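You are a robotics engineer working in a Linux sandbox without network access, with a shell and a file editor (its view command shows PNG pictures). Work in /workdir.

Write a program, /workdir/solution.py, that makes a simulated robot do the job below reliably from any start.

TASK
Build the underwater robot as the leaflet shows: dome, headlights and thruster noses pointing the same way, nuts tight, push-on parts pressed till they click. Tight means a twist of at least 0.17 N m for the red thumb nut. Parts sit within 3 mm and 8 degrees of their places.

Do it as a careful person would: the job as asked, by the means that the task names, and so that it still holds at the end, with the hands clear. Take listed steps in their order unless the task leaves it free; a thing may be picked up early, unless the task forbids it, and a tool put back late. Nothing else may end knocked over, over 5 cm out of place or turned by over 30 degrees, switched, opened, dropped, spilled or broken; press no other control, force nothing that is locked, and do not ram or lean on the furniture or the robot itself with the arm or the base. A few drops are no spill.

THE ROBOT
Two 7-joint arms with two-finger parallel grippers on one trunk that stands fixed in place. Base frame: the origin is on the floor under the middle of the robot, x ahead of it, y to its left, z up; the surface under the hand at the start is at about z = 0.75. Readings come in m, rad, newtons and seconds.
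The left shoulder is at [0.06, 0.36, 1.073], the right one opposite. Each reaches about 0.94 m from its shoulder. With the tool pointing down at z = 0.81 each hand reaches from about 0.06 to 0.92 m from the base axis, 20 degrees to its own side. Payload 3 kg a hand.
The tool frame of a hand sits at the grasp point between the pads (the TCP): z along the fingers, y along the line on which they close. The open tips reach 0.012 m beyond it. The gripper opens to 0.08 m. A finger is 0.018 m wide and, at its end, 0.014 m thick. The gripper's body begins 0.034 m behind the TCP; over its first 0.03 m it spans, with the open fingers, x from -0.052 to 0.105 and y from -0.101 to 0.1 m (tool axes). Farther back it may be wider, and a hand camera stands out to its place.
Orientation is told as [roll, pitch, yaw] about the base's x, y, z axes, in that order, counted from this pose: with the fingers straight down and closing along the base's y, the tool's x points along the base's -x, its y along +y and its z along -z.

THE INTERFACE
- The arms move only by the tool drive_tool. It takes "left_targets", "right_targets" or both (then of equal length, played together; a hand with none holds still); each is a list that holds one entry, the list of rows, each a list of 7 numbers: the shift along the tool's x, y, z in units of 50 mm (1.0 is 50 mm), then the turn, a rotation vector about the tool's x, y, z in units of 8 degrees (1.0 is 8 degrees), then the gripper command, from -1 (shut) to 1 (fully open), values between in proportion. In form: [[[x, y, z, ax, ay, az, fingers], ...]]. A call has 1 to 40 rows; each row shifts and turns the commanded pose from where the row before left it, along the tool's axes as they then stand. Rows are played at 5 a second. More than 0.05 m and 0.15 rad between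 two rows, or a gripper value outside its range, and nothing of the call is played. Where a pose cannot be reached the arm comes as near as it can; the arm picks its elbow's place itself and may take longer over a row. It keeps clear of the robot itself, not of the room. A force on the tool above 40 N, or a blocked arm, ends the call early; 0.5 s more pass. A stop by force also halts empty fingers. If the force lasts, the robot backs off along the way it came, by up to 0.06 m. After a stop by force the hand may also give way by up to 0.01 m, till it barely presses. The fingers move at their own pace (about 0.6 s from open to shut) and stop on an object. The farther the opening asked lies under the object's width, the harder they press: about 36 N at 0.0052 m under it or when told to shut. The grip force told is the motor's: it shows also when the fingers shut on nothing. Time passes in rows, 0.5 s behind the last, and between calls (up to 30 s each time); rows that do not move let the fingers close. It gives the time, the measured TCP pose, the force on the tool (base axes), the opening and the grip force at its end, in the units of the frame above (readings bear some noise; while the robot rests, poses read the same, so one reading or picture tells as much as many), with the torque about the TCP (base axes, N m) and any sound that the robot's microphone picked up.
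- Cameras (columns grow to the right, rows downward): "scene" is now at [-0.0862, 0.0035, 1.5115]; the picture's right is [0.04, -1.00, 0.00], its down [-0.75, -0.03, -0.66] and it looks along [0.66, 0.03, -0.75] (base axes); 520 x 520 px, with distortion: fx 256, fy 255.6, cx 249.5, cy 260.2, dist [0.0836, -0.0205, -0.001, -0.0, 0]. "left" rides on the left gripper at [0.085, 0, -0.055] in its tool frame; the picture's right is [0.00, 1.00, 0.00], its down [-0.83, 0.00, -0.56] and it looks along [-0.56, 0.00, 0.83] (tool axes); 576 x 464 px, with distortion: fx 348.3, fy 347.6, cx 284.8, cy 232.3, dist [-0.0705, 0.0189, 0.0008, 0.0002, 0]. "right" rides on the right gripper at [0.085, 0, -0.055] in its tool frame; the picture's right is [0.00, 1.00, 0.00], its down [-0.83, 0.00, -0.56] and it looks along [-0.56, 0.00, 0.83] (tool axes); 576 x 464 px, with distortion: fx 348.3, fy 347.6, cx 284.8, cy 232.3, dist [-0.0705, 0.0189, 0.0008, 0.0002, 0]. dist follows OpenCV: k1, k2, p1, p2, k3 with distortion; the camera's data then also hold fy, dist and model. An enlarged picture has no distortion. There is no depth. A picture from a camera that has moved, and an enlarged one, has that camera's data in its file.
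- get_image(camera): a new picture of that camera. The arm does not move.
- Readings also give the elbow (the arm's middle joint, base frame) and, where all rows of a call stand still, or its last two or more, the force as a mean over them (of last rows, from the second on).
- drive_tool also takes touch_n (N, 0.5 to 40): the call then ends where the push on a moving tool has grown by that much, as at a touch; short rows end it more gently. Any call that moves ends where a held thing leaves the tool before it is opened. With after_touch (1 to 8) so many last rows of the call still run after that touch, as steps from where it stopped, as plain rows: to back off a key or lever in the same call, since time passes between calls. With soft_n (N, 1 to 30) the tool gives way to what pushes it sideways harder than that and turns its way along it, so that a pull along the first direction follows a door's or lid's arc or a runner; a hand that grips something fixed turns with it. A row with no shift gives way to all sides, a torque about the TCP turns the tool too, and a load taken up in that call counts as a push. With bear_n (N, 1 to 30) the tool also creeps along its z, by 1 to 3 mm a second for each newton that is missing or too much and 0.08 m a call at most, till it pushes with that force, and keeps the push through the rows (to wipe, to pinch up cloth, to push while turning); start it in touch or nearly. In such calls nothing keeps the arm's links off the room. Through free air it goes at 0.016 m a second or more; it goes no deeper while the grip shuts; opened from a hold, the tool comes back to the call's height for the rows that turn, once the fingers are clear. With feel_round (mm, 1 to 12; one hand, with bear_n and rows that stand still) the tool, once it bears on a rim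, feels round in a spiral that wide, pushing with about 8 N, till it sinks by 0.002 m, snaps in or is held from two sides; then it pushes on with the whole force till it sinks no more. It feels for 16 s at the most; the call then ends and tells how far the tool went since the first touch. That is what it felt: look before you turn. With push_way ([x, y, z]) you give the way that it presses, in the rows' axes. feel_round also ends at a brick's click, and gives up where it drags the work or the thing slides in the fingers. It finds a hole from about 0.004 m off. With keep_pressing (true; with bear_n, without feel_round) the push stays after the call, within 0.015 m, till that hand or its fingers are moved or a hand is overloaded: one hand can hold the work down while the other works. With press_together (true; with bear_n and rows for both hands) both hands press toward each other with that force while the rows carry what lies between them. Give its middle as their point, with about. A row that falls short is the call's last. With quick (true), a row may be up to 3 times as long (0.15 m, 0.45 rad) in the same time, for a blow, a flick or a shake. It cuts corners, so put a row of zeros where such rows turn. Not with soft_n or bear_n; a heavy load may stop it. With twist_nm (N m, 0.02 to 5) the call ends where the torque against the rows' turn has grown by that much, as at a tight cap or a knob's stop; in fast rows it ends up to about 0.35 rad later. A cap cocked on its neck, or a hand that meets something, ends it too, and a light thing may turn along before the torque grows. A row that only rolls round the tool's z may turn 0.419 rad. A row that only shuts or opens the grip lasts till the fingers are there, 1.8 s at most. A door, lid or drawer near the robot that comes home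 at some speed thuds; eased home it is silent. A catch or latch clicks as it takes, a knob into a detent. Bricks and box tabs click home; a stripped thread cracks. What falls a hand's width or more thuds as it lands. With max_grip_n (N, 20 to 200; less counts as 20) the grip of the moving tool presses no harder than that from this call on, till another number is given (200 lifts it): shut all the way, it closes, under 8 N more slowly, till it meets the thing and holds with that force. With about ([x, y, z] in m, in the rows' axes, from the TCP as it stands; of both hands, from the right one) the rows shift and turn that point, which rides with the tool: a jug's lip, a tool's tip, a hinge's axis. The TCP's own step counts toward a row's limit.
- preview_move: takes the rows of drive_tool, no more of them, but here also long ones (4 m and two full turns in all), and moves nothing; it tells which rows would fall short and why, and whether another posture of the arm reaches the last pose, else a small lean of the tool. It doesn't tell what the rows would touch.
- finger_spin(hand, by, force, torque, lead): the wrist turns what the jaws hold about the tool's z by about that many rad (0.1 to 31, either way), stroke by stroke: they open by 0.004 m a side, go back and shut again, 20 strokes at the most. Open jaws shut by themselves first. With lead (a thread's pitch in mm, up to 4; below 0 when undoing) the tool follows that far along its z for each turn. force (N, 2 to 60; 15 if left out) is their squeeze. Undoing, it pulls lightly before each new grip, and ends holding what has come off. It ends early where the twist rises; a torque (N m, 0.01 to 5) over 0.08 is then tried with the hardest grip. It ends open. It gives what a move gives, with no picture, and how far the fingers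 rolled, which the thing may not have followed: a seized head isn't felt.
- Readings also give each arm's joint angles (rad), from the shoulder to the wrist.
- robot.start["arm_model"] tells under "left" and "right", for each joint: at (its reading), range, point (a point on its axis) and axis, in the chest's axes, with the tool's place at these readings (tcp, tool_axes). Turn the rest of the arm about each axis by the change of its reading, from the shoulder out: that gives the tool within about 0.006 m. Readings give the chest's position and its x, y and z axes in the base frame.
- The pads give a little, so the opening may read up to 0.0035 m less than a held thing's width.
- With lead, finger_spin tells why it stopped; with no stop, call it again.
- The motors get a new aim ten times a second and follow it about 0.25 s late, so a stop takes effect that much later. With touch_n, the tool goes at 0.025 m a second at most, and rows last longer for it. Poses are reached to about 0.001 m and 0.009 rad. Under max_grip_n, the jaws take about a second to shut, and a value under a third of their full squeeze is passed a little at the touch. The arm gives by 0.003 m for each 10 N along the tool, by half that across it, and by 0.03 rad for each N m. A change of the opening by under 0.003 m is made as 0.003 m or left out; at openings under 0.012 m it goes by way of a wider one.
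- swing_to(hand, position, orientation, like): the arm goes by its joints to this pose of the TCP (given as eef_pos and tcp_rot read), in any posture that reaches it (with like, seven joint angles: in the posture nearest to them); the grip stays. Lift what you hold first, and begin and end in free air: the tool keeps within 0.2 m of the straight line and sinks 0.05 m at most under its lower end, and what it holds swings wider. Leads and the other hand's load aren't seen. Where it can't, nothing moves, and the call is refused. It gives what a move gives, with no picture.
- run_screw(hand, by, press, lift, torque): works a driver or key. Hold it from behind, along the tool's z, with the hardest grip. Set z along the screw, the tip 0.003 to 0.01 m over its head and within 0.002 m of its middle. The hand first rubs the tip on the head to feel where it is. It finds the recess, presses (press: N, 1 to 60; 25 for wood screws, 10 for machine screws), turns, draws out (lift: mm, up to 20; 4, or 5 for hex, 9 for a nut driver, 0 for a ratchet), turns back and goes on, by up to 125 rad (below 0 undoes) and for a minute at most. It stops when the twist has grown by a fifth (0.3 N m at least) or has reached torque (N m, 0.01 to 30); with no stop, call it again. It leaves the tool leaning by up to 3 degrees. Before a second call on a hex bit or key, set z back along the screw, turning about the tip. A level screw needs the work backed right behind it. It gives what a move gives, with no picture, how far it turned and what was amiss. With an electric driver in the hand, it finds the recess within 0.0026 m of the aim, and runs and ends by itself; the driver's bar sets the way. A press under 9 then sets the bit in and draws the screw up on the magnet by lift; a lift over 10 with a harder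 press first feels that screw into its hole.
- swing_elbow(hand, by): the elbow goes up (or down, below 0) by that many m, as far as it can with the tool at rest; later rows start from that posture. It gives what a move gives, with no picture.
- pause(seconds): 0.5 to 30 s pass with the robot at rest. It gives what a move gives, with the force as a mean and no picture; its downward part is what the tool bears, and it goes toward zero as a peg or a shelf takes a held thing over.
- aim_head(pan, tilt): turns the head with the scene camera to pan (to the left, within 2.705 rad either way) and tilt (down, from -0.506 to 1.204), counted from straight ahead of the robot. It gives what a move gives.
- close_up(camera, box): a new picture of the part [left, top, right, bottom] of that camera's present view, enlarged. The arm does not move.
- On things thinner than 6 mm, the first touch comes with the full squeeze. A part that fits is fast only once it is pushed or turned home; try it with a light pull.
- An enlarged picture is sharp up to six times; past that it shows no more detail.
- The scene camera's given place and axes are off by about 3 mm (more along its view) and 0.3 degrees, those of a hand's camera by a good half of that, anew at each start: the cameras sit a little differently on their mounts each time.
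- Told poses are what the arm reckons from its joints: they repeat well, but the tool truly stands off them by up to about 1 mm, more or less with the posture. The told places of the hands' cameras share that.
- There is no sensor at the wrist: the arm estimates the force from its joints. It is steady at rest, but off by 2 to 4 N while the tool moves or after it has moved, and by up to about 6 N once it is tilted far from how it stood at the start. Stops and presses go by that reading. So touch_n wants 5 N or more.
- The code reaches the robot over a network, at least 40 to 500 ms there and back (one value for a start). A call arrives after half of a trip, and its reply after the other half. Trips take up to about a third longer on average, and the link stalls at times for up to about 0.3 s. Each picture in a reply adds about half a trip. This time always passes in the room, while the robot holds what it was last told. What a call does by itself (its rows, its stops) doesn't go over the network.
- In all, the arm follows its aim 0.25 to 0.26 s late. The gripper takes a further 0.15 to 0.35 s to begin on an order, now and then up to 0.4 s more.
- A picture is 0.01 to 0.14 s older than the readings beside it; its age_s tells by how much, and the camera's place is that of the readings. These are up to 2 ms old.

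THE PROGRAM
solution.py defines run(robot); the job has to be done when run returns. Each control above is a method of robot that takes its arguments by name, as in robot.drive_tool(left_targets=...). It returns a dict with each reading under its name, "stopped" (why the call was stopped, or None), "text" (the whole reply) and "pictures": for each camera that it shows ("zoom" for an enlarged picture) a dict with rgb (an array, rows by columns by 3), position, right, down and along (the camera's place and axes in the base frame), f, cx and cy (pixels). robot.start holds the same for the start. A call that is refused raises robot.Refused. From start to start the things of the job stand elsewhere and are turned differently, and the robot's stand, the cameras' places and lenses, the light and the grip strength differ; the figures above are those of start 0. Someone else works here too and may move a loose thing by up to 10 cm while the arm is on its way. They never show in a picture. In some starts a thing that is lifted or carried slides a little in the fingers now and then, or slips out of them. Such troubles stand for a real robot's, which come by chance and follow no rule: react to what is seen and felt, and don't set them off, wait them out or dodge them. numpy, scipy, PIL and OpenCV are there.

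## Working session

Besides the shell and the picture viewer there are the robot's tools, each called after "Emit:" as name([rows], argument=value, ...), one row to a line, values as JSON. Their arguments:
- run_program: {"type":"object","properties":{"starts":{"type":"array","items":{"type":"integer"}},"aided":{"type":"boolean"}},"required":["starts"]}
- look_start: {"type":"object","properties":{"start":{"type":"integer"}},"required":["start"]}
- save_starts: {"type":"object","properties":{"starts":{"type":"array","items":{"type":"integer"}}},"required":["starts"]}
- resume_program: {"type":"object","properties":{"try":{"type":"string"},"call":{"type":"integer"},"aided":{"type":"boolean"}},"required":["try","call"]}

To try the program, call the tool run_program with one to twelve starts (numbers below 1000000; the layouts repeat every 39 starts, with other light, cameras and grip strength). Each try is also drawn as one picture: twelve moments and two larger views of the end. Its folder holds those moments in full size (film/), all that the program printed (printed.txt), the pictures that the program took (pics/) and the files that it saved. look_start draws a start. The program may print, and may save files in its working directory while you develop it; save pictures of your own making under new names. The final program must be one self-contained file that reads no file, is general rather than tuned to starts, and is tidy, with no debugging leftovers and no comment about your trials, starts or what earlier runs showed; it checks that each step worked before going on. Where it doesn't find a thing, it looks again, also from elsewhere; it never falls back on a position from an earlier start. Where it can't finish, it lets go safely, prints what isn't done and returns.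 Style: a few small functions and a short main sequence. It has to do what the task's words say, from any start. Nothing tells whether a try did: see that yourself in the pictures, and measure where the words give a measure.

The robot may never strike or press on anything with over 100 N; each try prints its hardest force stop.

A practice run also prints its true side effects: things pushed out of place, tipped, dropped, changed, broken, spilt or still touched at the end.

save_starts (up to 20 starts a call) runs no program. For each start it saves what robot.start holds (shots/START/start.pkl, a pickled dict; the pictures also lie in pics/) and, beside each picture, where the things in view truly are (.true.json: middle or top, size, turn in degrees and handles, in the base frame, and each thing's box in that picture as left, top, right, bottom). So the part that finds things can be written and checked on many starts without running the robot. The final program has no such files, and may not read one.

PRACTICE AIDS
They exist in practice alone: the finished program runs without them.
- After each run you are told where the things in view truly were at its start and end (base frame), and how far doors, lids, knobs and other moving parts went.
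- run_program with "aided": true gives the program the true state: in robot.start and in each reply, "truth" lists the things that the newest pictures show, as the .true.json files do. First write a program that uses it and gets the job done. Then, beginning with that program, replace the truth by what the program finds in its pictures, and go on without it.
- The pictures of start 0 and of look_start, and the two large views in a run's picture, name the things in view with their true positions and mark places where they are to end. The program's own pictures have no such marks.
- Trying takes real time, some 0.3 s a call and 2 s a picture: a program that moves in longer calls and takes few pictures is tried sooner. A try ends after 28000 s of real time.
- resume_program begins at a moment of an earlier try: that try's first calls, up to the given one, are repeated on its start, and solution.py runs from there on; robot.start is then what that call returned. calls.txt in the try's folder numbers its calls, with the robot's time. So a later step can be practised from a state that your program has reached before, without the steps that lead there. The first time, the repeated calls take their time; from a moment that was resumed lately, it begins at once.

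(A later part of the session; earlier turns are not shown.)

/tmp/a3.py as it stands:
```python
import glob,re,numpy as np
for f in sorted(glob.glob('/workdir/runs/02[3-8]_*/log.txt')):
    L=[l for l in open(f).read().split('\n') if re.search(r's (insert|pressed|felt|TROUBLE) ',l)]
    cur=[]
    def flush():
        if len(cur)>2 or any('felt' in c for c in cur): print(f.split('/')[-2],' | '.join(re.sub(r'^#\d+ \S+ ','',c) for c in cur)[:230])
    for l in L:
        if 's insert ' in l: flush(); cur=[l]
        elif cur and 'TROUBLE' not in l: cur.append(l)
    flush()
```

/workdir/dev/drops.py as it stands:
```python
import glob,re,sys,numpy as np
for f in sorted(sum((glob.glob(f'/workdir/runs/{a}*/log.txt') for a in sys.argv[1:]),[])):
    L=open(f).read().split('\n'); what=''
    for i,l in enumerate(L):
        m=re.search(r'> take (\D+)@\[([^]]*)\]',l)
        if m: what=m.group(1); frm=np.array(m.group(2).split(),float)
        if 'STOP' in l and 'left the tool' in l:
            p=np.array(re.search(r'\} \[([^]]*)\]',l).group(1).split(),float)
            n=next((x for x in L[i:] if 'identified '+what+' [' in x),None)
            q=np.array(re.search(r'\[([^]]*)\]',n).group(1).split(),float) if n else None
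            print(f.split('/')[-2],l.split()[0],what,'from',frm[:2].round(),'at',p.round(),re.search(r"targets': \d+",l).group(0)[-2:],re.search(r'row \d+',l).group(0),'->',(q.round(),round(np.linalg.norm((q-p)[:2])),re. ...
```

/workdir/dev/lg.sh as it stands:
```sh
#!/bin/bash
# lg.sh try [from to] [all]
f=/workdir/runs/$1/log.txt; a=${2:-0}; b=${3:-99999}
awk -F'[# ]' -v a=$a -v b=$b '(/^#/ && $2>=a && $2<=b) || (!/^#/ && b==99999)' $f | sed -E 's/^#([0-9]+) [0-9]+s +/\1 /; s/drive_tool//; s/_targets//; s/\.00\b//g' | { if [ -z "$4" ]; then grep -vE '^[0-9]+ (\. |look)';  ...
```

Emit:
run_program(starts=[81,56,84,51,86,87,88,89,90,91])

```text
start 81: the program ran to its end; ended at 1888 s after 715 calls; force stops 0; side effects: none; picture: runs/029_start81/film.png
truly, at the start (base frame, m): vehicle frame middle [0.797, 0.073, 0.794], turned -96.0 degrees; pressure hull middle [0.87, -0.195, 0.779], turned -69.0 degrees; vehicle deck middle [0.913, 0.336, 0.767], turned -90.0 degrees; ballast weight middle [0.764, -0.098, 0.764], turned -86.0 degrees; ballast weight middle [0.772, -0.165, 0.764], turned -105.0 degrees; battery pack middle [0.822, -0.341, 0.768], turned -84.0 degrees; thruster middle [0.71, -0.1, 0.774], turned -116.0 degrees; headlight middle [0.744, -0.26, 0.769], turned -104.0 degrees; red thumb nut middle [0.625, -0.091, 0.757], turned -79.0 degrees; propeller middle [0.67, -0.222, 0.759], turned -82.0 degrees; propeller guard middle [0.669, 0.174, 0.764], turned -112.0 degrees; float middle [0.788, 0.264, 0.766], turned -52.0 degrees; float middle [0.778, 0.372, 0.766], turned -61.0 degrees; thruster middle [0.713, -0.165, 0.774], turned -104.0 degrees; headlight middle [0.746, -0.311, 0.769], turned -123.0 degrees;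 red thumb nut middle [0.609, -0.138, 0.757], turned -80.0 degrees
truly, at the end (base frame, m): vehicle frame middle [0.653, 0.017, 0.794], turned -91.0 degrees; pressure hull middle [0.653, -0.01, 0.792], turned -90.0 degrees; vehicle deck middle [0.653, 0.016, 0.843], turned -91.0 degrees; ballast weight middle [0.608, -0.006, 0.778], turned 164.0 degrees; headlight middle [0.607, -0.06, 0.783], turned -91.0 degrees; red thumb nut middle [0.703, 0.044, 0.838], turned -108.0 degrees; propeller middle [0.698, -0.009, 0.844], turned -92.0 degrees; propeller guard middle [0.608, -0.006, 0.845], turned 150.0 degrees; float middle [0.698, 0.095, 0.847], turned -91.0 degrees; float middle [0.608, -0.064, 0.847], turned 179.0 degrees; thruster middle [0.608, 0.09, 0.789], turned -91.0 degrees; headlight middle [0.697, -0.061, 0.783], turned -91.0 degrees; red thumb nut middle [0.603, 0.045, 0.838], turned 117.0 degrees; propeller middle [0.608, -0.008, 0.844], turned -89.0 degrees; propeller guard middle [0.698, -0.007, 0.845], turned -91.0 degrees; float middle [0.61, 0.096, 0.847], turned 0.0 degrees

start 56: the program ran to its end; ended at 1649 s after 704 calls; force stops 0; side effects: none; picture: runs/029_start56/film.png
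truly, at the start (base frame, m): vehicle frame middle [0.779, 0.079, 0.794], turned -77.0 degrees; pressure hull middle [0.871, -0.162, 0.779], turned -95.0 degrees; vehicle deck middle [0.817, 0.333, 0.767], turned -89.0 degrees; ballast weight middle [0.808, -0.096, 0.764], turned -95.0 degrees; ballast weight middle [0.788, -0.146, 0.764], turned -77.0 degrees; battery pack middle [0.86, -0.311, 0.768], turned -109.0 degrees; thruster middle [0.627, 0.0, 0.774], turned -71.0 degrees; headlight middle [0.715, -0.226, 0.769], turned -71.0 degrees; red thumb nut middle [0.643, -0.092, 0.757], turned -106.0 degrees; propeller middle [0.612, -0.215, 0.759], turned -109.0 degrees; propeller guard middle [0.646, 0.181, 0.764], turned -92.0 degrees; float middle [0.702, 0.253, 0.766], turned -96.0 degrees; float middle [0.627, 0.298, 0.766], turned -69.0 degrees; thruster middle [0.708, -0.154, 0.774], turned -91.0 degrees; headlight middle [0.663, -0.35, 0.769], turned -121.0 degrees; red thumb nut middle [0.576, -0.133, 0.757], turned -81.0 degrees
truly, at the end (base frame, m): vehicle frame middle [0.623, 0.059, 0.794], turned -89.0 degrees; vehicle deck middle [0.623, 0.058, 0.843], turned -89.0 degrees; ballast weight middle [0.578, 0.035, 0.778], turned -35.0 degrees; thruster middle [0.577, 0.131, 0.789], turned -90.0 degrees; headlight middle [0.578, -0.019, 0.783], turned -90.0 degrees; red thumb nut middle [0.572, 0.086, 0.838], turned -89.0 degrees; propeller guard middle [0.668, 0.037, 0.845], turned -90.0 degrees; float middle [0.578, 0.138, 0.847], turned 0.0 degrees; float middle [0.666, 0.139, 0.847], turned -90.0 degrees; headlight middle [0.668, -0.018, 0.783], turned -89.0 degrees; red thumb nut middle [0.672, 0.087, 0.838], turned -124.0 degrees;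 propeller middle [0.578, 0.033, 0.844], turned -89.0 degrees; propeller guard middle [0.578, 0.036, 0.845], turned -148.0 degrees; float middle [0.668, -0.021, 0.847], turned -180.0 degrees; float middle [0.58, -0.022, 0.847], turned -90.0 degrees; beacon middle [0.622, 0.138, 0.855], turned -157.0 degrees

start 84: the program ran to its end; ended at 1744 s after 725 calls; force stops 0; side effects: none; picture: runs/029_start84/film.png
truly, at the start (base frame, m): vehicle frame middle [0.818, 0.095, 0.794], turned -93.0 degrees; pressure hull middle [0.85, -0.176, 0.779], turned -85.0 degrees; vehicle deck middle [0.841, 0.385, 0.767], turned -84.0 degrees; ballast weight middle [0.716, -0.011, 0.764], turned -77.0 degrees; ballast weight middle [0.778, -0.071, 0.764], turned -62.0 degrees; battery pack middle [0.82, -0.331, 0.768], turned -117.0 degrees; thruster middle [0.72, -0.063, 0.774], turned -110.0 degrees; headlight middle [0.733, -0.24, 0.769], turned -116.0 degrees; red thumb nut middle [0.666, -0.098, 0.757], turned -94.0 degrees; propeller middle [0.672, -0.186, 0.759], turned -110.0 degrees; propeller guard middle [0.625, 0.161, 0.764], turned -86.0 degrees; float middle [0.639, 0.23, 0.766], turned -87.0 degrees; float middle [0.627, 0.329, 0.766], turned -59.0 degrees; thruster middle [0.736, -0.156, 0.774], turned -68.0 degrees; headlight middle [0.716, -0.33, 0.769], turned -85.0 degrees; red thumb nut middle [0.619, -0.156, 0.757], turned -109.0 degrees
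truly, at the end (base frame, m): vehicle frame middle [0.625, 0.057, 0.794], turned -90.0 degrees; vehicle deck middle [0.625, 0.056, 0.843], turned -90.0 degrees; ballast weight middle [0.58, 0.034, 0.778], turned -17.0 degrees; thruster middle [0.58, 0.129, 0.789], turned -91.0 degrees; headlight middle [0.669, -0.021, 0.783], turned -91.0 degrees; red thumb nut middle [0.575, 0.085, 0.838], turned -47.0 degrees; propeller guard middle [0.669, 0.034, 0.845], turned -31.0 degrees; float middle [0.581, 0.137, 0.847], turned 0.0 degrees; float middle [0.669, 0.136, 0.847], turned -91.0 degrees; headlight middle [0.579, -0.021, 0.783], turned -90.0 degrees; red thumb nut middle [0.675, 0.084, 0.838], turned -136.0 degrees; propeller middle [0.579, 0.032, 0.844], turned -91.0 degrees; propeller guard middle [0.579, 0.035, 0.845], turned -90.0 degrees; float middle [0.58, -0.023, 0.847], turned -90.0 degrees; float middle [0.668, -0.024, 0.847], turned 180.0 degrees; beacon middle [0.625, 0.136, 0.855], turned 14.0 degrees

start 51: the program ran to its end; ended at 1894 s after 712 calls; force stops 0; side effects: none; picture: runs/029_start51/film.png
truly, at the start (base frame, m): vehicle frame middle [0.791, 0.073, 0.794], turned -112.0 degrees; pressure hull middle [0.862, -0.163, 0.779], turned -84.0 degrees; vehicle deck middle [0.818, 0.394, 0.767], turned -95.0 degrees; ballast weight middle [0.792, -0.104, 0.764], turned -81.0 degrees; ballast weight middle [0.782, -0.167, 0.764], turned -75.0 degrees; battery pack middle [0.824, -0.294, 0.768], turned -107.0 degrees; thruster middle [0.634, -0.031, 0.774], turned -115.0 degrees; headlight middle [0.739, -0.258, 0.769], turned -94.0 degrees; red thumb nut middle [0.607, -0.093, 0.757], turned -123.0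 degrees; propeller middle [0.649, -0.152, 0.759], turned -73.0 degrees; propeller guard middle [0.61, 0.161, 0.764], turned -95.0 degrees; float middle [0.637, 0.254, 0.766], turned -77.0 degrees; float middle [0.665, 0.326, 0.766], turned -92.0 degrees; thruster middle [0.73, -0.187, 0.774], turned -99.0 degrees; headlight middle [0.745, -0.31, 0.769], turned -93.0 degrees; red thumb nut middle [0.734, -0.134, 0.757], turned -68.0 degrees
truly, at the end (base frame, m): vehicle frame middle [0.641, 0.039, 0.794], turned -91.0 degrees; pressure hull middle [0.642, 0.012, 0.792], turned -91.0 degrees; vehicle deck middle [0.641, 0.038, 0.843], turned -90.0 degrees; ballast weight middle [0.597, 0.017, 0.778], turned -1.0 degrees; thruster middle [0.597, 0.112, 0.789], turned -91.0 degrees; headlight middle [0.685, -0.039, 0.783], turned -91.0 degrees; red thumb nut middle [0.592, 0.067, 0.838], turned -97.0 degrees; propeller middle [0.596, 0.014, 0.844], turned -88.0 degrees; propeller guard middle [0.686, 0.016, 0.845], turned 88.0 degrees; float middle [0.685, -0.042, 0.847], turned -90.0 degrees; float middle [0.597, -0.041, 0.847], turned -91.0 degrees; headlight middle [0.596, -0.038, 0.783], turned -91.0 degrees; red thumb nut middle [0.692, 0.066, 0.838], turned -132.0 degrees; propeller guard middle [0.596, 0.017, 0.845], turned 148.0 degrees; float middle [0.686, 0.118, 0.847], turned 0.0 degrees; float middle [0.598, 0.119, 0.847], turned 0.0 degrees

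start 86: the program ran to its end; ended at 1679 s after 732 calls; force stops 0; side effects: none; picture: runs/029_start86/film.png
truly, at the start (base frame, m): vehicle frame middle [0.785, 0.066, 0.794], turned -95.0 degrees; pressure hull middle [0.908, -0.138, 0.779], turned -67.0 degrees; vehicle deck middle [0.834, 0.331, 0.767], turned -89.0 degrees; ballast weight middle [0.814, -0.081, 0.764], turned -66.0 degrees; ballast weight middle [0.662, -0.029, 0.764], turned -58.0 degrees; battery pack middle [0.814, -0.29, 0.768], turned -124.0 degrees; thruster middle [0.583, -0.02, 0.774], turned -110.0 degrees; headlight middle [0.803, -0.134, 0.769], turned -54.0 degrees; red thumb nut middle [0.62, -0.094, 0.757], turned -83.0 degrees; propeller middle [0.604, -0.19, 0.759], turned -105.0 degrees; propeller guard middle [0.612, 0.161, 0.764], turned -111.0 degrees; float middle [0.72, 0.247, 0.766], turned -88.0 degrees; float middle [0.656, 0.318, 0.766], turned -111.0 degrees; thruster middle [0.707, -0.086, 0.774], turned -77.0 degrees; headlight middle [0.74, -0.212, 0.769], turned -61.0 degrees; red thumb nut middle [0.616, -0.141, 0.757], turned -92.0 degrees
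truly, at the end (base frame, m): vehicle frame middle [0.653, 0.019, 0.794], turned -90.0 degrees; pressure hull middle [0.653, -0.007, 0.792], turned -90.0 degrees; vehicle deck middle [0.653, 0.019, 0.843], turned -89.0 degrees; ballast weight middle [0.608, -0.004, 0.778], turned -37.0 degrees; headlight middle [0.608, -0.058, 0.783], turned -89.0 degrees; red thumb nut middle [0.703, 0.048, 0.838], turned -133.0 degrees; propeller guard middle [0.698, -0.002, 0.845], turned -90.0 degrees; float middle [0.698, -0.06, 0.847], turned -90.0 degrees; float middle [0.608, 0.099, 0.847], turned 1.0 degrees; thruster middle [0.607, 0.092, 0.789], turned -89.0 degrees; headlight middle [0.698, -0.058, 0.783], turned -89.0 degrees; red thumb nut middle [0.603, 0.047, 0.838], turned -106.0 degrees; propeller middle [0.608, -0.006, 0.844], turned -97.0 degrees; propeller guard middle [0.608, -0.003, 0.845], turned -89.0 degrees; float middle [0.61, -0.061, 0.847], turned -90.0 degrees; float middle [0.696, 0.1, 0.847], turned -90.0 degrees

start 87: the program ran to its end; ended at 1840 s after 751 calls; force stops 0; side effects: none; picture: runs/029_start87/film.png
truly, at the start (base frame, m): vehicle frame middle [0.795, 0.095, 0.794], turned -92.0 degrees; pressure hull middle [0.925, -0.195, 0.779], turned -83.0 degrees; vehicle deck middle [0.816, 0.361, 0.767], turned -87.0 degrees; ballast weight middle [0.842, -0.079, 0.764], turned -57.0 degrees; ballast weight middle [0.67, -0.017, 0.764], turned -57.0 degrees; battery pack middle [0.89, -0.314, 0.768], turned -105.0 degrees; thruster middle [0.752, -0.122, 0.774], turned -68.0 degrees; headlight middle [0.772, -0.266, 0.769], turned -56.0 degrees; red thumb nut middle [0.61, -0.075, 0.757], turned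 -80.0 degrees; propeller middle [0.63, -0.213, 0.759], turned -115.0 degrees; propeller guard middle [0.611, 0.146, 0.764], turned -91.0 degrees; float middle [0.661, 0.257, 0.766], turned -90.0 degrees; float middle [0.648, 0.324, 0.766], turned -84.0 degrees; thruster middle [0.71, -0.189, 0.774], turned -73.0 degrees; headlight middle [0.695, -0.33, 0.769], turned -89.0 degrees; red thumb nut middle [0.739, -0.055, 0.757], turned -97.0 degrees
truly, at the end (base frame, m): vehicle frame middle [0.643, 0.033, 0.794], turned -90.0 degrees; pressure hull middle [0.643, 0.006, 0.792], turned -90.0 degrees; vehicle deck middle [0.644, 0.032, 0.843], turned -90.0 degrees; ballast weight middle [0.598, 0.011, 0.778], turned 17.0 degrees; thruster middle [0.598, 0.106, 0.789], turned -91.0 degrees; headlight middle [0.597, -0.044, 0.783], turned -91.0 degrees; red thumb nut middle [0.593, 0.061, 0.838], turned -49.0 degrees; propeller guard middle [0.688, 0.01, 0.845], turned -31.0 degrees; float middle [0.688, 0.112, 0.847], turned -1.0 degrees; float middle [0.6, 0.112, 0.847], turned -91.0 degrees; headlight middle [0.687, -0.045, 0.783], turned -90.0 degrees; red thumb nut middle [0.693, 0.061, 0.838], turned -111.0 degrees; propeller middle [0.598, 0.008, 0.844], turned -90.0 degrees; propeller guard middle [0.598, 0.01, 0.845], turned 150.0 degrees; float middle [0.599, -0.048, 0.847], turned -91.0 degrees; float middle [0.687, -0.048, 0.847], turned -90.0 degrees

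start 88: the program ran to its end; ended at 2158 s after 870 calls; force stops 0; side effects: none; picture: runs/029_start88/film.png
truly, at the start (base frame, m): vehicle frame middle [0.807, 0.074, 0.794], turned -102.0 degrees; pressure hull middle [0.846, -0.165, 0.779], turned -86.0 degrees; vehicle deck middle [0.879, 0.376, 0.767], turned -70.0 degrees; ballast weight middle [0.779, -0.082, 0.764], turned -89.0 degrees; ballast weight middle [0.77, -0.149, 0.764], turned -101.0 degrees; battery pack middle [0.789, -0.309, 0.768], turned -81.0 degrees; thruster middle [0.7, -0.117, 0.774], turned -95.0 degrees; headlight middle [0.729, -0.237, 0.769], turned -114.0 degrees; red thumb nut middle [0.587, -0.065, 0.757], turned -121.0 degrees; propeller middle [0.573, -0.222, 0.759], turned -90.0 degrees; propeller guard middle [0.666, 0.163, 0.764], turned -87.0 degrees; float middle [0.609, 0.235, 0.766], turned -72.0 degrees; float middle [0.724, 0.28, 0.766], turned -68.0 degrees; thruster middle [0.595, -0.167, 0.774], turned -115.0 degrees; headlight middle [0.693, -0.344, 0.769], turned -77.0 degrees; red thumb nut middle [0.678, -0.039, 0.757], turned -125.0 degrees
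truly, at the end (base frame, m): vehicle frame middle [0.618, 0.054, 0.794], turned -91.0 degrees; vehicle deck middle [0.619, 0.054, 0.843], turned -91.0 degrees; ballast weight middle [0.574, 0.032, 0.778], turned -43.0 degrees; thruster middle [0.574, 0.127, 0.789], turned -90.0 degrees; headlight middle [0.573, -0.023, 0.783], turned -91.0 degrees; red thumb nut middle [0.569, 0.083, 0.838], turned -123.0 degrees; propeller guard middle [0.664, 0.031, 0.845], turned -32.0 degrees; float middle [0.576, 0.134, 0.847], turned -1.0 degrees; float middle [0.574, -0.026, 0.847], turned 179.0 degrees; headlight middle [0.663, -0.024, 0.783], turned -90.0 degrees; red thumb nut middle [0.669, 0.082, 0.838], turned -137.0 degrees; propeller middle [0.576, 0.034, 0.844], turned 26.0 degrees; propeller guard middle [0.574, 0.032, 0.845], turned -91.0 degrees; float middle [0.662, -0.027, 0.847], turned 179.0 degrees; float middle [0.664, 0.133, 0.847], turned -1.0 degrees; beacon middle [0.62, 0.134, 0.855], turned -64.0 degrees

start 89: the program ran to its end; ended at 1673 s after 694 calls; force stops 0; side effects: none; picture: runs/029_start89/film.png
truly, at the start (base frame, m): vehicle frame middle [0.775, 0.083, 0.794], turned -89.0 degrees; pressure hull middle [0.878, -0.139, 0.779], turned -61.0 degrees; vehicle deck middle [0.882, 0.363, 0.767], turned -89.0 degrees; ballast weight middle [0.792, -0.072, 0.764], turned -81.0 degrees; ballast weight middle [0.787, -0.149, 0.764], turned -85.0 degrees; battery pack middle [0.806, -0.276, 0.768], turned -92.0 degrees; thruster middle [0.622, -0.031, 0.774], turned -76.0 degrees; headlight middle [0.694, -0.268, 0.769], turned -85.0 degrees; red thumb nut middle [0.629, -0.084, 0.757], turned -94.0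 degrees; propeller middle [0.615, -0.187, 0.759], turned -66.0 degrees; propeller guard middle [0.641, 0.175, 0.764], turned -88.0 degrees; float middle [0.726, 0.242, 0.766], turned -123.0 degrees; float middle [0.604, 0.32, 0.766], turned -100.0 degrees; thruster middle [0.713, -0.091, 0.774], turned -70.0 degrees; headlight middle [0.601, -0.307, 0.769], turned -93.0 degrees; red thumb nut middle [0.584, -0.084, 0.757], turned -56.0 degrees
truly, at the end (base frame, m): vehicle frame middle [0.646, -0.017, 0.794], turned -97.0 degrees; pressure hull middle [0.643, -0.043, 0.792], turned -97.0 degrees; vehicle deck middle [0.645, -0.017, 0.843], turned -97.0 degrees; ballast weight middle [0.599, -0.033, 0.778], turned -23.0 degrees; thruster middle [0.61, 0.061, 0.789], turned -97.0 degrees; headlight middle [0.682, -0.099, 0.783], turned -97.0 degrees; red thumb nut middle [0.6, 0.017, 0.838], turned -85.0 degrees; propeller middle [0.598, -0.037, 0.844], turned -98.0 degrees; propeller guard middle [0.598, -0.034, 0.845], turned -156.0 degrees; float middle [0.699, 0.057, 0.847], turned -6.0 degrees; float middle [0.592, -0.092, 0.847], turned -97.0 degrees; headlight middle [0.592, -0.088, 0.783], turned -97.0 degrees; red thumb nut middle [0.699, 0.005, 0.838], turned -79.0 degrees; propeller middle [0.687, -0.047, 0.844], turned -97.0 degrees; propeller guard middle [0.688, -0.045, 0.845], turned -97.0 degrees; float middle [0.611, 0.067, 0.847], turned -96.0 degrees

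start 90: the program ran to its end; ended at 1598 s after 713 calls; force stops 0; side effects: none; picture: runs/029_start90/film.png
truly, at the start (base frame, m): vehicle frame middle [0.791, 0.073, 0.794], turned -112.0 degrees; pressure hull middle [0.862, -0.162, 0.779], turned -84.0 degrees; vehicle deck middle [0.818, 0.394, 0.767], turned -95.0 degrees; ballast weight middle [0.792, -0.104, 0.764], turned -81.0 degrees; ballast weight middle [0.782, -0.167, 0.764], turned -75.0 degrees; battery pack middle [0.824, -0.294, 0.768], turned -107.0 degrees; thruster middle [0.634, -0.03, 0.774], turned -115.0 degrees; headlight middle [0.739, -0.258, 0.769], turned -94.0 degrees; red thumb nut middle [0.607, -0.092, 0.757], turned -123.0 degrees; propeller guard middle [0.61, 0.161, 0.764], turned -95.0 degrees; float middle [0.637, 0.255, 0.766], turned -77.0 degrees; float middle [0.665, 0.327, 0.766], turned -92.0 degrees; thruster middle [0.73, -0.187, 0.774], turned -99.0 degrees; headlight middle [0.746, -0.31, 0.769], turned -93.0 degrees; red thumb nut middle [0.734, -0.133, 0.757], turned -68.0 degrees; propeller guard middle [0.635, 0.046, 0.764], turned -99.0 degrees
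truly, at the end (base frame, m): vehicle frame middle [0.641, 0.039, 0.794], turned -90.0 degrees; pressure hull middle [0.642, 0.013, 0.792], turned -90.0 degrees; vehicle deck middle [0.641, 0.039, 0.843], turned -90.0 degrees; ballast weight middle [0.597, 0.017, 0.778], turned 0.0 degrees; thruster middle [0.597, 0.112, 0.789], turned -91.0 degrees; headlight middle [0.686, -0.039, 0.783], turned -91.0 degrees; red thumb nut middle [0.592, 0.067, 0.838], turned -94.0 degrees; propeller middle [0.596, 0.015, 0.844], turned -90.0 degrees; propeller guard middle [0.596, 0.017, 0.845], turned -90.0 degrees; float middle [0.685, -0.042, 0.847], turned -90.0 degrees; float middle [0.597, -0.041, 0.847], turned -91.0 degrees; headlight middle [0.596, -0.038, 0.783], turned -91.0 degrees; red thumb nut middle [0.692, 0.067, 0.838], turned -130.0 degrees; propeller guard middle [0.686, 0.016, 0.845], turned 150.0 degrees; float middle [0.686, 0.118, 0.847], turned 0.0 degrees; float middle [0.598, 0.119, 0.847], turned 0.0 degrees

start 91: the program ran to its end; ended at 2117 s after 873 calls; force stops 0; side effects: none; picture: runs/029_start91/film.png
truly, at the start (base frame, m): vehicle frame middle [0.783, 0.074, 0.794], turned -77.0 degrees; pressure hull middle [0.888, -0.163, 0.779], turned -90.0 degrees; vehicle deck middle [0.882, 0.325, 0.767], turned -88.0 degrees; ballast weight middle [0.787, -0.101, 0.764], turned -119.0 degrees; ballast weight middle [0.807, -0.165, 0.764], turned -85.0 degrees; battery pack middle [0.784, -0.309, 0.768], turned -98.0 degrees; thruster middle [0.72, -0.105, 0.774], turned -102.0 degrees; headlight middle [0.699, -0.16, 0.769], turned -109.0 degrees; red thumb nut middle [0.645, -0.07, 0.757], turned -79.0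 degrees; propeller middle [0.691, -0.223, 0.759], turned -90.0 degrees; propeller guard middle [0.611, 0.179, 0.764], turned -101.0 degrees; float middle [0.682, 0.243, 0.766], turned -79.0 degrees; float middle [0.578, 0.298, 0.766], turned -85.0 degrees; thruster middle [0.758, -0.164, 0.774], turned -86.0 degrees; headlight middle [0.841, -0.33, 0.769], turned -76.0 degrees; red thumb nut middle [0.574, -0.084, 0.757], turned -80.0 degrees
truly, at the end (base frame, m): vehicle frame middle [0.621, 0.061, 0.794], turned -89.0 degrees; vehicle deck middle [0.622, 0.061, 0.843], turned -89.0 degrees; ballast weight middle [0.577, 0.037, 0.778], turned -175.0 degrees; thruster middle [0.575, 0.132, 0.789], turned -89.0 degrees; headlight middle [0.667, -0.016, 0.783], turned -89.0 degrees; red thumb nut middle [0.671, 0.089, 0.838], turned -108.0 degrees; propeller middle [0.667, 0.036, 0.844], turned -88.0 degrees; propeller guard middle [0.667, 0.039, 0.845], turned -90.0 degrees; float middle [0.667, -0.019, 0.847], turned -89.0 degrees; float middle [0.579, -0.02, 0.847], turned -180.0 degrees; headlight middle [0.577, -0.017, 0.783], turned -89.0 degrees; red thumb nut middle [0.571, 0.088, 0.838], turned -93.0 degrees; propeller middle [0.575, 0.039, 0.844], turned 150.0 degrees; propeller guard middle [0.577, 0.038, 0.845], turned -29.0 degrees; float middle [0.665, 0.141, 0.847], turned 1.0 degrees; float middle [0.577, 0.14, 0.847], turned -89.0 degrees
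```

```bash
cd /workdir; for d in runs/029_*; do echo "== $d $(cat $d/printed.txt | head -3)"; grep -h "TROUBLE\|Traceback" $d/log.txt | cut -c1-130; done; python3 dev/drops.py 029 | tail -20; grep -h " refit " runs/029_*/log.txt | awk '{print $(NF-1), $NF, $0}' | sort -n | awk '$2>=50' | head -12 | cut -d' ' -f3-; sed -i 's/02\[3-8\]/029/' /tmp/a3.py; python3 /tmp/a3.py | sed 's/insert //; s/pressed //g; s/ off//' | grep -v "^029_start.. float \[[^]]* [012]\.[0-9]*\]\|guard \[[^]]* [012]\.[0-9]*\]"
```

```text
== runs/029_start51 
#284 657s TROUBLE the right arm was stopped on its way: stopped in row 4 (right hand): the held thing left the tool; the commanded
== runs/029_start56 
#160 376s TROUBLE a battery pack is not where it was
== runs/029_start81 
#255 608s TROUBLE a thruster is not where it was
== runs/029_start84 
#297 675s TROUBLE the pressure hull does not go into its seat
== runs/029_start86 
#58 177s TROUBLE a propeller guard is not where it was
== runs/029_start87 
#71 224s TROUBLE the propeller guard stands otherwise than it seemed
#337 795s TROUBLE the pressure hull does not go into its seat
== runs/029_start88 
#197 454s TROUBLE the headlight does not click in
#207 466s TROUBLE a headlight is not where it was
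#240 572s TROUBLE the headlight was not between the fingers
#387 954s TROUBLE the left arm was stopped on its way: stopped in row 6 (left hand): the held thing left the tool; the commanded p
== runs/029_start89 
#54 168s TROUBLE a thruster is not where it was
== runs/029_start90 
#504 1224s TROUBLE the propeller does not click in
== runs/029_start91 
#142 326s TROUBLE a thruster is not where it was
#220 510s TROUBLE the right arm was stopped on its way: stopped in row 6 (right hand): the held thing left the tool; the commanded
#458 1109s TROUBLE the pressure hull does not go into its seat
029_start51 #284 pressure hull from [ 789. -105.] at [787. -93. 871.] 20 row 4 -> (array([786., -94., 749.]), 2, 'lean 0')
029_start88 #387 thruster from [ 702. -115.] at [ 698. -112.  888.] 24 row 6 -> (array([ 810., -245.,  759.]), 174, 'lean 72')
029_start91 #220 headlight from [ 700. -158.] at [ 695. -136.  852.] 16 row 6 -> (array([ 668., -176.,  757.]), 48, 'lean 79')
#376 811s refit frame [0.09 -0.39 -0.14] 0.02 share 0.63 316
#330 837s refit frame [-0.48 -0.21 -0.09] 0.29 share 0.66 112
#332 756s refit frame [-0.62 -1.38 0.34] 0.06 share 0.66 126
#373 808s refit frame [-0.13 0.03 0.24] 0.00 share 0.66 313
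#354 800s refit frame [-0.03 -0.16 -0.14] 0.05 share 0.66 327
#327 833s refit frame [-0.73 -0.12 0.01] 0.91 share 0.68 117
#525 1321s refit frame [-0.03 -0.17 -0.12] -0.08 share 0.69 334
#148 396s refit frame [-0.72 -0.66 0.41] 0.06 share 0.70 468
#522 1318s refit frame [-0.04 -0.01 -0.12] 0.04 share 0.72 331
#323 732s refit frame [1.01 1.43 -0.40] -0.19 share 0.72 489
#152 416s refit frame [-0.44 -0.80 0.41] -0.07 share 0.72 499
#346 892s refit frame [-0.06 0.22 -0.11] -0.02 share 0.75 258
029_start51 propeller [0.57 -0.05 7.97] | 20 [0.85 1.09 3.77] False | 25 [-0.43 -0.77 1.37] True
029_start56 propeller [0.52 0.10 8.03] | 20 [1.04 -0.27 4.13] False | 25 [0.53 1.67 1.23] True
029_start56 beacon [-0.14 0.59 9.15] | 20 [1.22 0.81 8.97] False | 25 [-1.20 2.31 -3.16] True
029_start81 propeller [0.26 -0.33 8.12] | 20 [1.20 1.30 7.12] False | 25 [-1.55 -0.65 0.71] True
029_start81 beacon [0.36 0.07 9.20] | 20 [1.39 0.92 9.42] False | 25 [-1.81 2.23 -2.40] True
029_start84 pressure hull [-0.67 0.11 4.75] | felt [0.14 0.44 5.89]
029_start84 propeller [0.23 0.18 1.77] | 20 [0.40 0.38 1.77] False | 25 [0.21 1.01 0.06] True
029_start86 propeller [0.39 -0.70 9.85] | 20 [0.83 1.14 5.94] False | 25 [-0.38 -2.74 1.93] True
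029_start86 float [0.24 0.53 11.29] | 20 [1.57 0.03 0.48] False | 25 [1.96 0.34 -0.62] True
029_start87 pressure hull [-0.87 0.08 5.87] | felt [-3.25 -1.85 7.60]
029_start88 headlight [0.13 0.28 7.03] | 20 [-0.48 0.27 6.23] False | 25 [-7.41 3.16 3.43] False | 30 [-7.60 8.59 -4.08] False
029_start89 beacon [0.20 0.12 9.74] | 20 [0.35 0.69 3.95] False | 25 [0.92 1.75 -1.07] True
029_start90 propeller [0.60 -0.12 9.78] | 20 [0.94 1.63 9.28] False | 25 [5.14 5.57 9.00] False | 30 [6.44 7.37 5.08] False
029_start90 propeller [-0.42 -0.55 7.87] | 20 [0.30 -0.49 6.87] False | 25 [-0.35 -1.40 1.78] True
029_start90 beacon [0.88 0.37 9.30] | 20 [1.04 0.84 9.09] False | 25 [-1.78 2.60 -2.91] True
029_start91 pressure hull [1.33 0.70 4.31] | felt [-0.60 -1.21 7.16]
029_start91 propeller [0.08 -0.43 6.94] | 20 [1.31 0.72 2.65] False | 25 [1.40 1.79 0.77] True
029_start91 propeller [0.53 -0.07 6.32] | 20 [1.10 0.03 2.82] False | 25 [-1.74 -1.96 1.52] True
```

```bash
cd /workdir; for a in "029_start84 283 298" "029_start87 322 338" "029_start91 444 459"; do W=210 dev/lg.sh $a all | grep -v "fit frame moved" | sed 's/ q \[.*\] / /; s/ Tz.*STOP/ STOP/' ; echo; done; grep -h "insert pressure hull off" runs/029*/log.txt
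```

```text
283 refit frame [-0.68 1.98 -0.35] 0.02 share 0.78 410
283 > take pressure hull@[831.08 -292.38 750]-145.22 right cost 4.4 tilt 21 w 47 to [623.64 44.08 764.46] lean 0
284 .  {'right': 14} [826.30 -295.90 835.50] [0.11 -20.91 34.61] gap 55.40 F [-1.20 0.30 3.30] Tz -13  
286 seen pressure hull [832.06 -291.42 750] moved [0.97 0.96 0] -0.20 score 0.85 0.70
287 .  {'right': 2} [830.90 -291.30 820.20] [-0.11 -21.20 34.78] gap 55.40 F [-2.10 -0.40 1.90] Tz 17  
288 .  {'right': 1, 'touch_n': 8} [841.60 -284.70 787] [0 -21.08 34.72] gap 55.40 F [0.50 -0.50 2.90] Tz 15  
289 .  {'right': 1} [841.50 -284.70 787] [0 -21.20 34.72] gap 46.60 F [0.50 -0.50 3.30] Tz 13  
289 > insert pressure hull@[832.06 -291.42 750]-145.42 frame@[623.12 58.11 750.11]-90.71
290 .  {'right': 32} [623 58.70 821.70] [-0.11 -21.43 89.21] gap 46.60 F [-1.40 2 -1.90] Tz -31  
292 refit frame [0 0 0] -0 share 0 1
292 fit pressure hull moved [-0.09 0.11 0.34] [-0.04 -0 -0.09] share 0.74
292 fit pressure hull moved [2.28 0.37 1.42] [0.01 0.45 0.04] share 0.75
293 .  {'right': 2} [623.30 57.40 813.10] [-0.11 -21.49 89.61] gap 46.60 F [-0.90 1 -0.50] Tz -11  
295 .  {'right': 10, 'touch_n': 8} [622.80 58.30 805.50] [-0.17 -21.08 89.73] gap 46.60 F [0 5.70 0.60] STOP row 9 (right hand): the force on the tool changed by as mu
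295 insert pressure hull off [-0.67 0.11 4.75]
296 .  {'right': 5, 'bear_n': 10, 'push_way': [0.35975005528622994, 0.0027991419352838554, 0.9330445126176891], 'feel_round': 3} [623.10 59.80 801.20] [0.29 -20.40 89.90] gap 46.60 F [0 4.10 -0.20] Tz 14 q [0.1
297 .  {'right': 1, 'touch_n': 5} [623.10 58.50 806.50] [0.40 -20.40 89.84] gap 46.60 F [-0.80 1.90 -2.20] Tz -15  
297 felt [0.14 0.44 5.89]
297 TROUBLE the pressure hull does not go into its seat
298 .  {'right': 4, 'touch_n': 10} [622.70 59.30 821.80] [0.40 -20.51 89.78] gap 46.60 F [-1.30 0.20 -3] Tz -27  
298 > put_down pressure hull@[622.70 47.37 785.28]-90.31 right cost 1.4 tilt 21 w 47 to [746.29 -314.94 750] lean 0

323 refit frame [0.03 0.70 -0.14] 0.07 share 0.82 411
323 > take pressure hull@[831.51 -351.72 750]-142.65 right cost 4.7 tilt 21 w 47 to [642.63 26.47 763.70] lean 0
324 .  {'right': 14} [826.90 -354.70 832.70] [0.17 -20.91 37.30] gap 54.90 F [3.10 1.50 0.90] Tz -34  
326 seen pressure hull [831.37 -351.53 750] moved [-0.15 0.20 -0] -0.13 score 0.91 0.88
327 .  {'right': 2} [831.40 -352.40 818.80] [0.11 -20.91 37.30] gap 54.90 F [1 1.80 -1.30] Tz -26  
328 .  {'right': 1, 'touch_n': 8} [840.80 -344.40 786.90] [0.11 -20.91 37.30] gap 54.90 F [2.80 0 0.90] Tz -16  
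329 .  {'right': 1} [840.70 -344.30 786.90] [0.11 -20.97 37.30] gap 46.60 F [3.40 -0.10 0.80] Tz -18  
329 > insert pressure hull@[831.37 -351.53 750]-142.78 frame@[642.71 39.22 749.56]-90.18
330 .  {'right': 32} [643 39.70 820] [0.11 -20.97 89.90] gap 46.60 F [2.90 2.10 -1.70] Tz -15  
332 refit frame [0 0 0] -0 share 0 1
332 fit pressure hull moved [0.08 -0.29 0.06] [-0.16 -0 -0.43] share 0.77
332 fit pressure hull moved [-1.64 0.14 1.49] [0.07 2.02 0.19] share 0.88
333 .  {'right': 3} [642.10 38.50 811] [0.23 -19.14 89.78] gap 46.60 F [2.10 2.50 -3.20] Tz -13  
335 .  {'right': 10, 'touch_n': 8} [642.60 39.30 804.50] [0.23 -19.19 89.90] gap 46.60 F [1.70 3.10 -1.80] STOP row 8 (right hand): the force on the tool changed 
335 insert pressure hull off [-0.87 0.08 5.87]
336 .  {'right': 5, 'bear_n': 10, 'push_way': [0.32876916987390314, -0.0037776311648286265, 0.9444027543602397], 'feel_round': 3} [639.70 36.80 800.60] [0.52 -18.39 90.01] gap 46.60 F [2.60 0.90 -1.30] Tz -13 q
337 .  {'right': 1, 'touch_n': 5} [639.40 37 806.10] [0.52 -18.51 89.95] gap 46.60 F [2.60 0.60 -3.80] Tz -11  
337 felt [-3.25 -1.85 7.60]
337 TROUBLE the pressure hull does not go into its seat
338 .  {'right': 4, 'touch_n': 10} [640.60 36.90 822] [0.52 -18.51 89.95] gap 46.60 F [0.80 2 -4.60] Tz -24  
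338 > put_down pressure hull@[640.62 25.22 787.06]-89.81 right cost 1.0 tilt 19 w 47 to [789.95 -106.29 750] lean 0

444 refit frame [-0.57 -0.27 -0.50] 0.01 share 0.78 438
444 > take pressure hull@[797.27 -108.36 750]-120.49 right cost 3.3 tilt 7 w 47 to [620.83 49.98 763.79] lean 0
445 .  {'right': 10} [801.70 -101.50 837.70] [0.11 -7.22 59.70] gap 54.80 F [-0.40 0.30 1.30] Tz 2  
447 seen pressure hull [797.11 -107.85 750] moved [-0.17 0.51 -0] -0.10 score 0.93 0.92
448 .  {'right': 2} [801.60 -100.20 822.60] [0.11 -7.10 59.19] gap 54.80 F [0.20 2.50 1.10] Tz 11  
449 .  {'right': 1, 'touch_n': 8} [803.80 -97 787.10] [0.11 -7.10 59.19] gap 54.80 F [-0.50 0 0.60] Tz -4  
450 .  {'right': 1} [803.80 -97.10 786.90] [0.11 -7.22 59.19] gap 46.40 F [-0.90 0.20 1.70] Tz 0  
450 > insert pressure hull@[797.11 -107.85 750]-120.60 frame@[620.17 61.76 749.29]-89.54
451 .  {'right': 22} [620.80 63.10 818.80] [0.17 -7.39 90.24] gap 46.20 F [-1.20 0.90 -0.70] Tz -3  
453 refit frame [0.04 0.26 -0.02] 0.02 share 1 39
453 fit pressure hull moved [-0.02 0.16 0.03] [0.07 0 0.54] share 0.46
453 fit pressure hull moved [-4.89 -0.23 -0.16] [-0.01 2.42 -0.18] share 0.49
454 .  {'right': 2} [620.90 62.50 812.40] [0.23 -6.88 89.73] gap 46.20 F [-2.30 0.90 -0.90] Tz -12  
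456 .  {'right': 10, 'touch_n': 8} [621.30 61.50 804.30] [0.40 -6.47 89.67] gap 46.20 F [0.20 0.70 -1.10] STOP row 9 (right hand): the force on the tool changed by 
456 insert pressure hull off [1.33 0.70 4.31]
457 .  {'right': 5, 'bear_n': 10, 'push_way': [0.11275967065626118, -0.006955299233308614, 0.9935979471023814], 'feel_round': 3} [621.20 62.40 801.20] [2.29 -4.98 90.30] gap 46.20 F [-0.10 1.70 -2.80] Tz -15 q 
458 .  {'right': 1, 'touch_n': 5} [621 62.50 806.80] [2.29 -5.10 90.30] gap 46.20 F [0.30 1.90 -2.30] Tz -13  
458 felt [-0.60 -1.21 7.16]
458 TROUBLE the pressure hull does not go into its seat
459 .  {'right': 4, 'touch_n': 10} [621.60 62.40 822] [2.29 -5.10 90.18] gap 46.20 F [0.20 3.20 -2.30] Tz -5  
459 > put_down pressure hull@[620.24 48.40 785.65]-88.83 right cost 0.7 tilt 7 w 46 to [781.59 -62.97 750] lean 0

#324 800s insert pressure hull off [0.14 0.10 0.70]
#341 736s insert pressure hull off [-0.49 0.30 0.66]
#333 844s insert pressure hull off [0.08 0.56 1.71]
#295 666s insert pressure hull off [-0.67 0.11 4.75]
#338 780s insert pressure hull off [0.27 0.21 -0.05]
#354 773s insert pressure hull off [0.02 0.45 1.01]
#335 786s insert pressure hull off [-0.87 0.08 5.87]
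#378 892s insert pressure hull off [-0.29 -1.09 0.58]
#503 1284s insert pressure hull off [-0.37 0.15 1.57]
#335 762s insert pressure hull off [-0.53 0.19 0.61]
#289 599s insert pressure hull off [-0.37 0.08 0.98]
#456 1100s insert pressure hull off [1.33 0.70 4.31]
#499 1197s insert pressure hull off [-0.37 0.14 1.24]
```

```bash
cd /workdir; W=230 dev/lg.sh 029_start88 183 212 all | grep -v "fit frame moved" | sed 's/ q \[[^]]*\] / /'; W=150 dev/lg.sh 029_start88 212 330 | grep -v "fit \|mount"
```

```text
183 .  {'right': 2} [729.60 -233.60 816] [-0.11 0 66.41] gap 29.70 F [1.60 1.80 2.10] Tz 12  
184 .  {'right': 1, 'touch_n': 8} [729.30 -232.90 780.50] [0 0 66.41] gap 29.70 F [0.60 0.50 1.80] Tz 9  
185 .  {'right': 1} [729.30 -232.90 780.70] [0 0 66.41] gap 20.80 F [0.80 0.50 2] Tz 9  
185 > insert headlight@[729.11 -234.67 750]-113.29 frame@[619.06 61.10 749.13]-89.58
186 .  {'right': 20} [664.60 -12.20 812.80] [0.11 -0.23 89.90] gap 20.50 F [1.30 2 0.50] Tz -5  
188 refit frame [-0.12 -0.04 0.04] 0.05 share 0.86 492
188 fit headlight moved [-0.66 -1.02 0.40] [-0 -0 -0.45] share 0.98
188 fit headlight moved [-0.43 -1.02 0.55] [-0 -0.46 -0.50] share 0.98
189 .  {'right': 2} [665.80 -13.70 805.30] [0.11 0.29 90.41] gap 20.50 F [0.20 -0.20 2.10] Tz 5  
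191 .  {'right': 10, 'touch_n': 8} [665.10 -13.50 800.50] [-0.40 0.29 90.81] gap 20.50 F [0.60 -0.20 1.80] Tz 3 STOP row 8 (right hand): the force on the tool changed by as much as was aske
191 insert headlight off [0.13 0.28 7.03]
192 .  {'right': 5, 'bear_n': 20, 'push_way': [-0.004999979166692706, 0.006999855334370263, 0.9999630004323314]} [664.70 -12.90 800] [-0.52 0.29 90.81] gap 20.50 F [-7 -3.90 20.40] Tz 1  
193 .  {'right': 1, 'touch_n': 5} [664.40 -13.10 799.70] [-0.29 0.29 90.81] gap 20.50 F [1.10 0.90 1] Tz 1 STOP row 1 (right hand): the force on the tool changed by as much as was asked 
193 pressed 20 [-0.48 0.27 6.23] False
194 .  {'right': 5, 'bear_n': 25, 'push_way': [-0.004999979166692709, 0.004999916667083332, 0.9999750002083326], 'feel_round': 3} [658.10 -8.80 795.30] [-0.63 0.11 90.41] gap 20.80 F [4 4.20 6] Tz 0 q [0.28 0.84 0.29 1.59 -0.33 0.
195 .  {'right': 1, 'touch_n': 5} [657.40 -10.30 796.90] [-0.40 0.11 91.50] gap 20.80 F [3.10 1.90 1.20] Tz 0  
195 pressed 25 [-7.41 3.16 3.43] False
196 .  {'right': 5, 'bear_n': 30, 'push_way': [-0.0019999986666669354, 0.006999928833592392, 0.9999735001497079]} [656.90 -4.90 789.60] [-0.86 -0.11 91.39] gap 21.30 F [-0.70 4.40 18.60] Tz -12 q [0.28 0.85 0.29 1.59 -0.34 0.74 -0
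197 .  {'right': 1, 'touch_n': 5} [657 -5 789.40] [-0.80 -0.11 91.27] gap 21.10 F [2.40 2.50 1.10] Tz -7 STOP row 1 (right hand): the force on the tool changed by as much as was asked 
197 pressed 30 [-7.60 8.59 -4.08] False
197 TROUBLE the headlight does not click in
198 .  {'right': 4, 'touch_n': 10} [657.20 -9.10 795.70] [-0.17 -0.06 91.27] gap 21.10 F [-0.40 2.40 -0.60] Tz -6  
198 > put_down headlight@[656.83 -10.12 765.40]-88.88 right cost 0.0 tilt 0 w 21 to [744.97 16.55 750] lean 0
199 .  {'right': 14} [744.90 13.30 782.90] [0.17 0.06 91.39] gap 21.10 F [1 2.80 1.70] Tz 9  
201 fit headlight moved [-0 -0.33 0] [0 -0 -0.32] share 0.20
201 fit headlight moved [-2.18 -0.76 -0.96] [-0.01 3.73 -0.58] share 0.25
202 .  {'right': 3, 'touch_n': 7} [746 17.90 779.50] [0.17 0.11 91.90] gap 21.10 F [0.40 1.40 0.60] Tz 10  
203 .  {'right': 1} [746.10 17.50 779.10] [0.17 0.11 91.79] gap 25.90 F [1.80 0.10 -0.30] Tz 6  
204 .  {'right': 3} [745.90 17.60 799.90] [0.17 0.11 91.79] gap 25.90 F [1 1.80 0.50] Tz -11  
205 .  {'right': 1} [746.10 17.30 829.10] [0.29 0.11 91.79] gap 25.90 F [0.40 0.80 0.70] Tz -8  
207 seen headlight [744.13 20.47 750] moved [-0.84 3.92 0] -2.19 score 0.07 0.59
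207 TROUBLE a headlight is not where it was
207 > overview
208 .  {'right': 21} [701 0.50 1077.20] [0.23 33.80 -179.97] gap 79.90 F [2.20 1.40 1.30] Tz -1  
211 .  {'right': 9} [701.50 -219.90 1077.10] [0.11 34.03 -179.79] gap 79.90 F [1.20 0.20 0.90] Tz 17  
221 frame check [0.80 0.78 0.46 0.68 0.76 0.90 0.44 0.72]
221 spot [750 10 758] 0.66
221 > look_round
231 spot [745 10 758] 1
231 identified headlight [748.90 1.17 760.02] lean 89.67 match 0.67 edges 0.88
231 > move_aside headlight@[748.90 1.17 761.92]-78.42 lean 90
231 > take headlight@[748.90 1.17 761.92]-78.42 lean 90 left cost 11.7 tilt 66 w 22 to [744.75 391.24 751.34] lean 9
234 seen headlight [751.08 3.70 761.92] moved [2.17 2.53 -0] 7.67 score 0.50 0.87
240 TROUBLE the headlight was not between the fingers
240 > overview
256 frame check [0.81 0.81 0.53 0.75 0.71 0.88 0.63 0.89]
256 spot [750 5 766] 0.62
256 > look_round
266 spot [745 10 758] 0.93
266 identified headlight [748.31 1.21 759.91] lean 89.57 match 0.68 edges 0.88
266 > move_aside headlight@[748.31 1.21 761.89]-78.12 lean 90
266 > take headlight@[748.31 1.21 761.89]-78.12 lean 90 left cost 10.1 tilt 66 w 22 to [714.74 571.24 751.34] lean 9
269 seen headlight [748.38 2.70 761.89] moved [0.07 1.48 -0] 3.24 score 0.48 0.87
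272 > put_down headlight@[748.38 2.70 761.89]-74.88 left cost 10.1 tilt 66 w 22 to [714.74 571.24 751.34] lean 9
280 > overview
296 frame check [0.77 0.81 0.56 0.76 0.75 0.92 0.62 0.91]
296 spot [720 550 758] 1.01
296 > look_round
306 spot [720 555 766] 1.28
306 identified headlight [719.63 553.46 748.42] lean 0.19 match 0.66 edges 0.88
306 > install headlight[76 45]
311 > take headlight@[694.21 -342.61 750]-75.45 right cost 3.4 tilt 0 w 22 to [662.91 -21.65 763.18] lean 0
314 seen thumb nut [760.34 -375.62 750] moved [-3.15 -0.71 0] -0 score 0.91 0.97
314 seen headlight [691.93 -343.07 750] moved [-2.27 -0.46 -0] -2.11 score 0.69 0.92
317 > insert headlight@[691.93 -343.07 750]-77.56 frame@[616.16 55.87 748.89]-90.42
323 insert headlight off [0.95 0.07 7.14]
325 pressed 20 [0.16 -0.09 0.54] True
328 > install headlight[76 -45]
```

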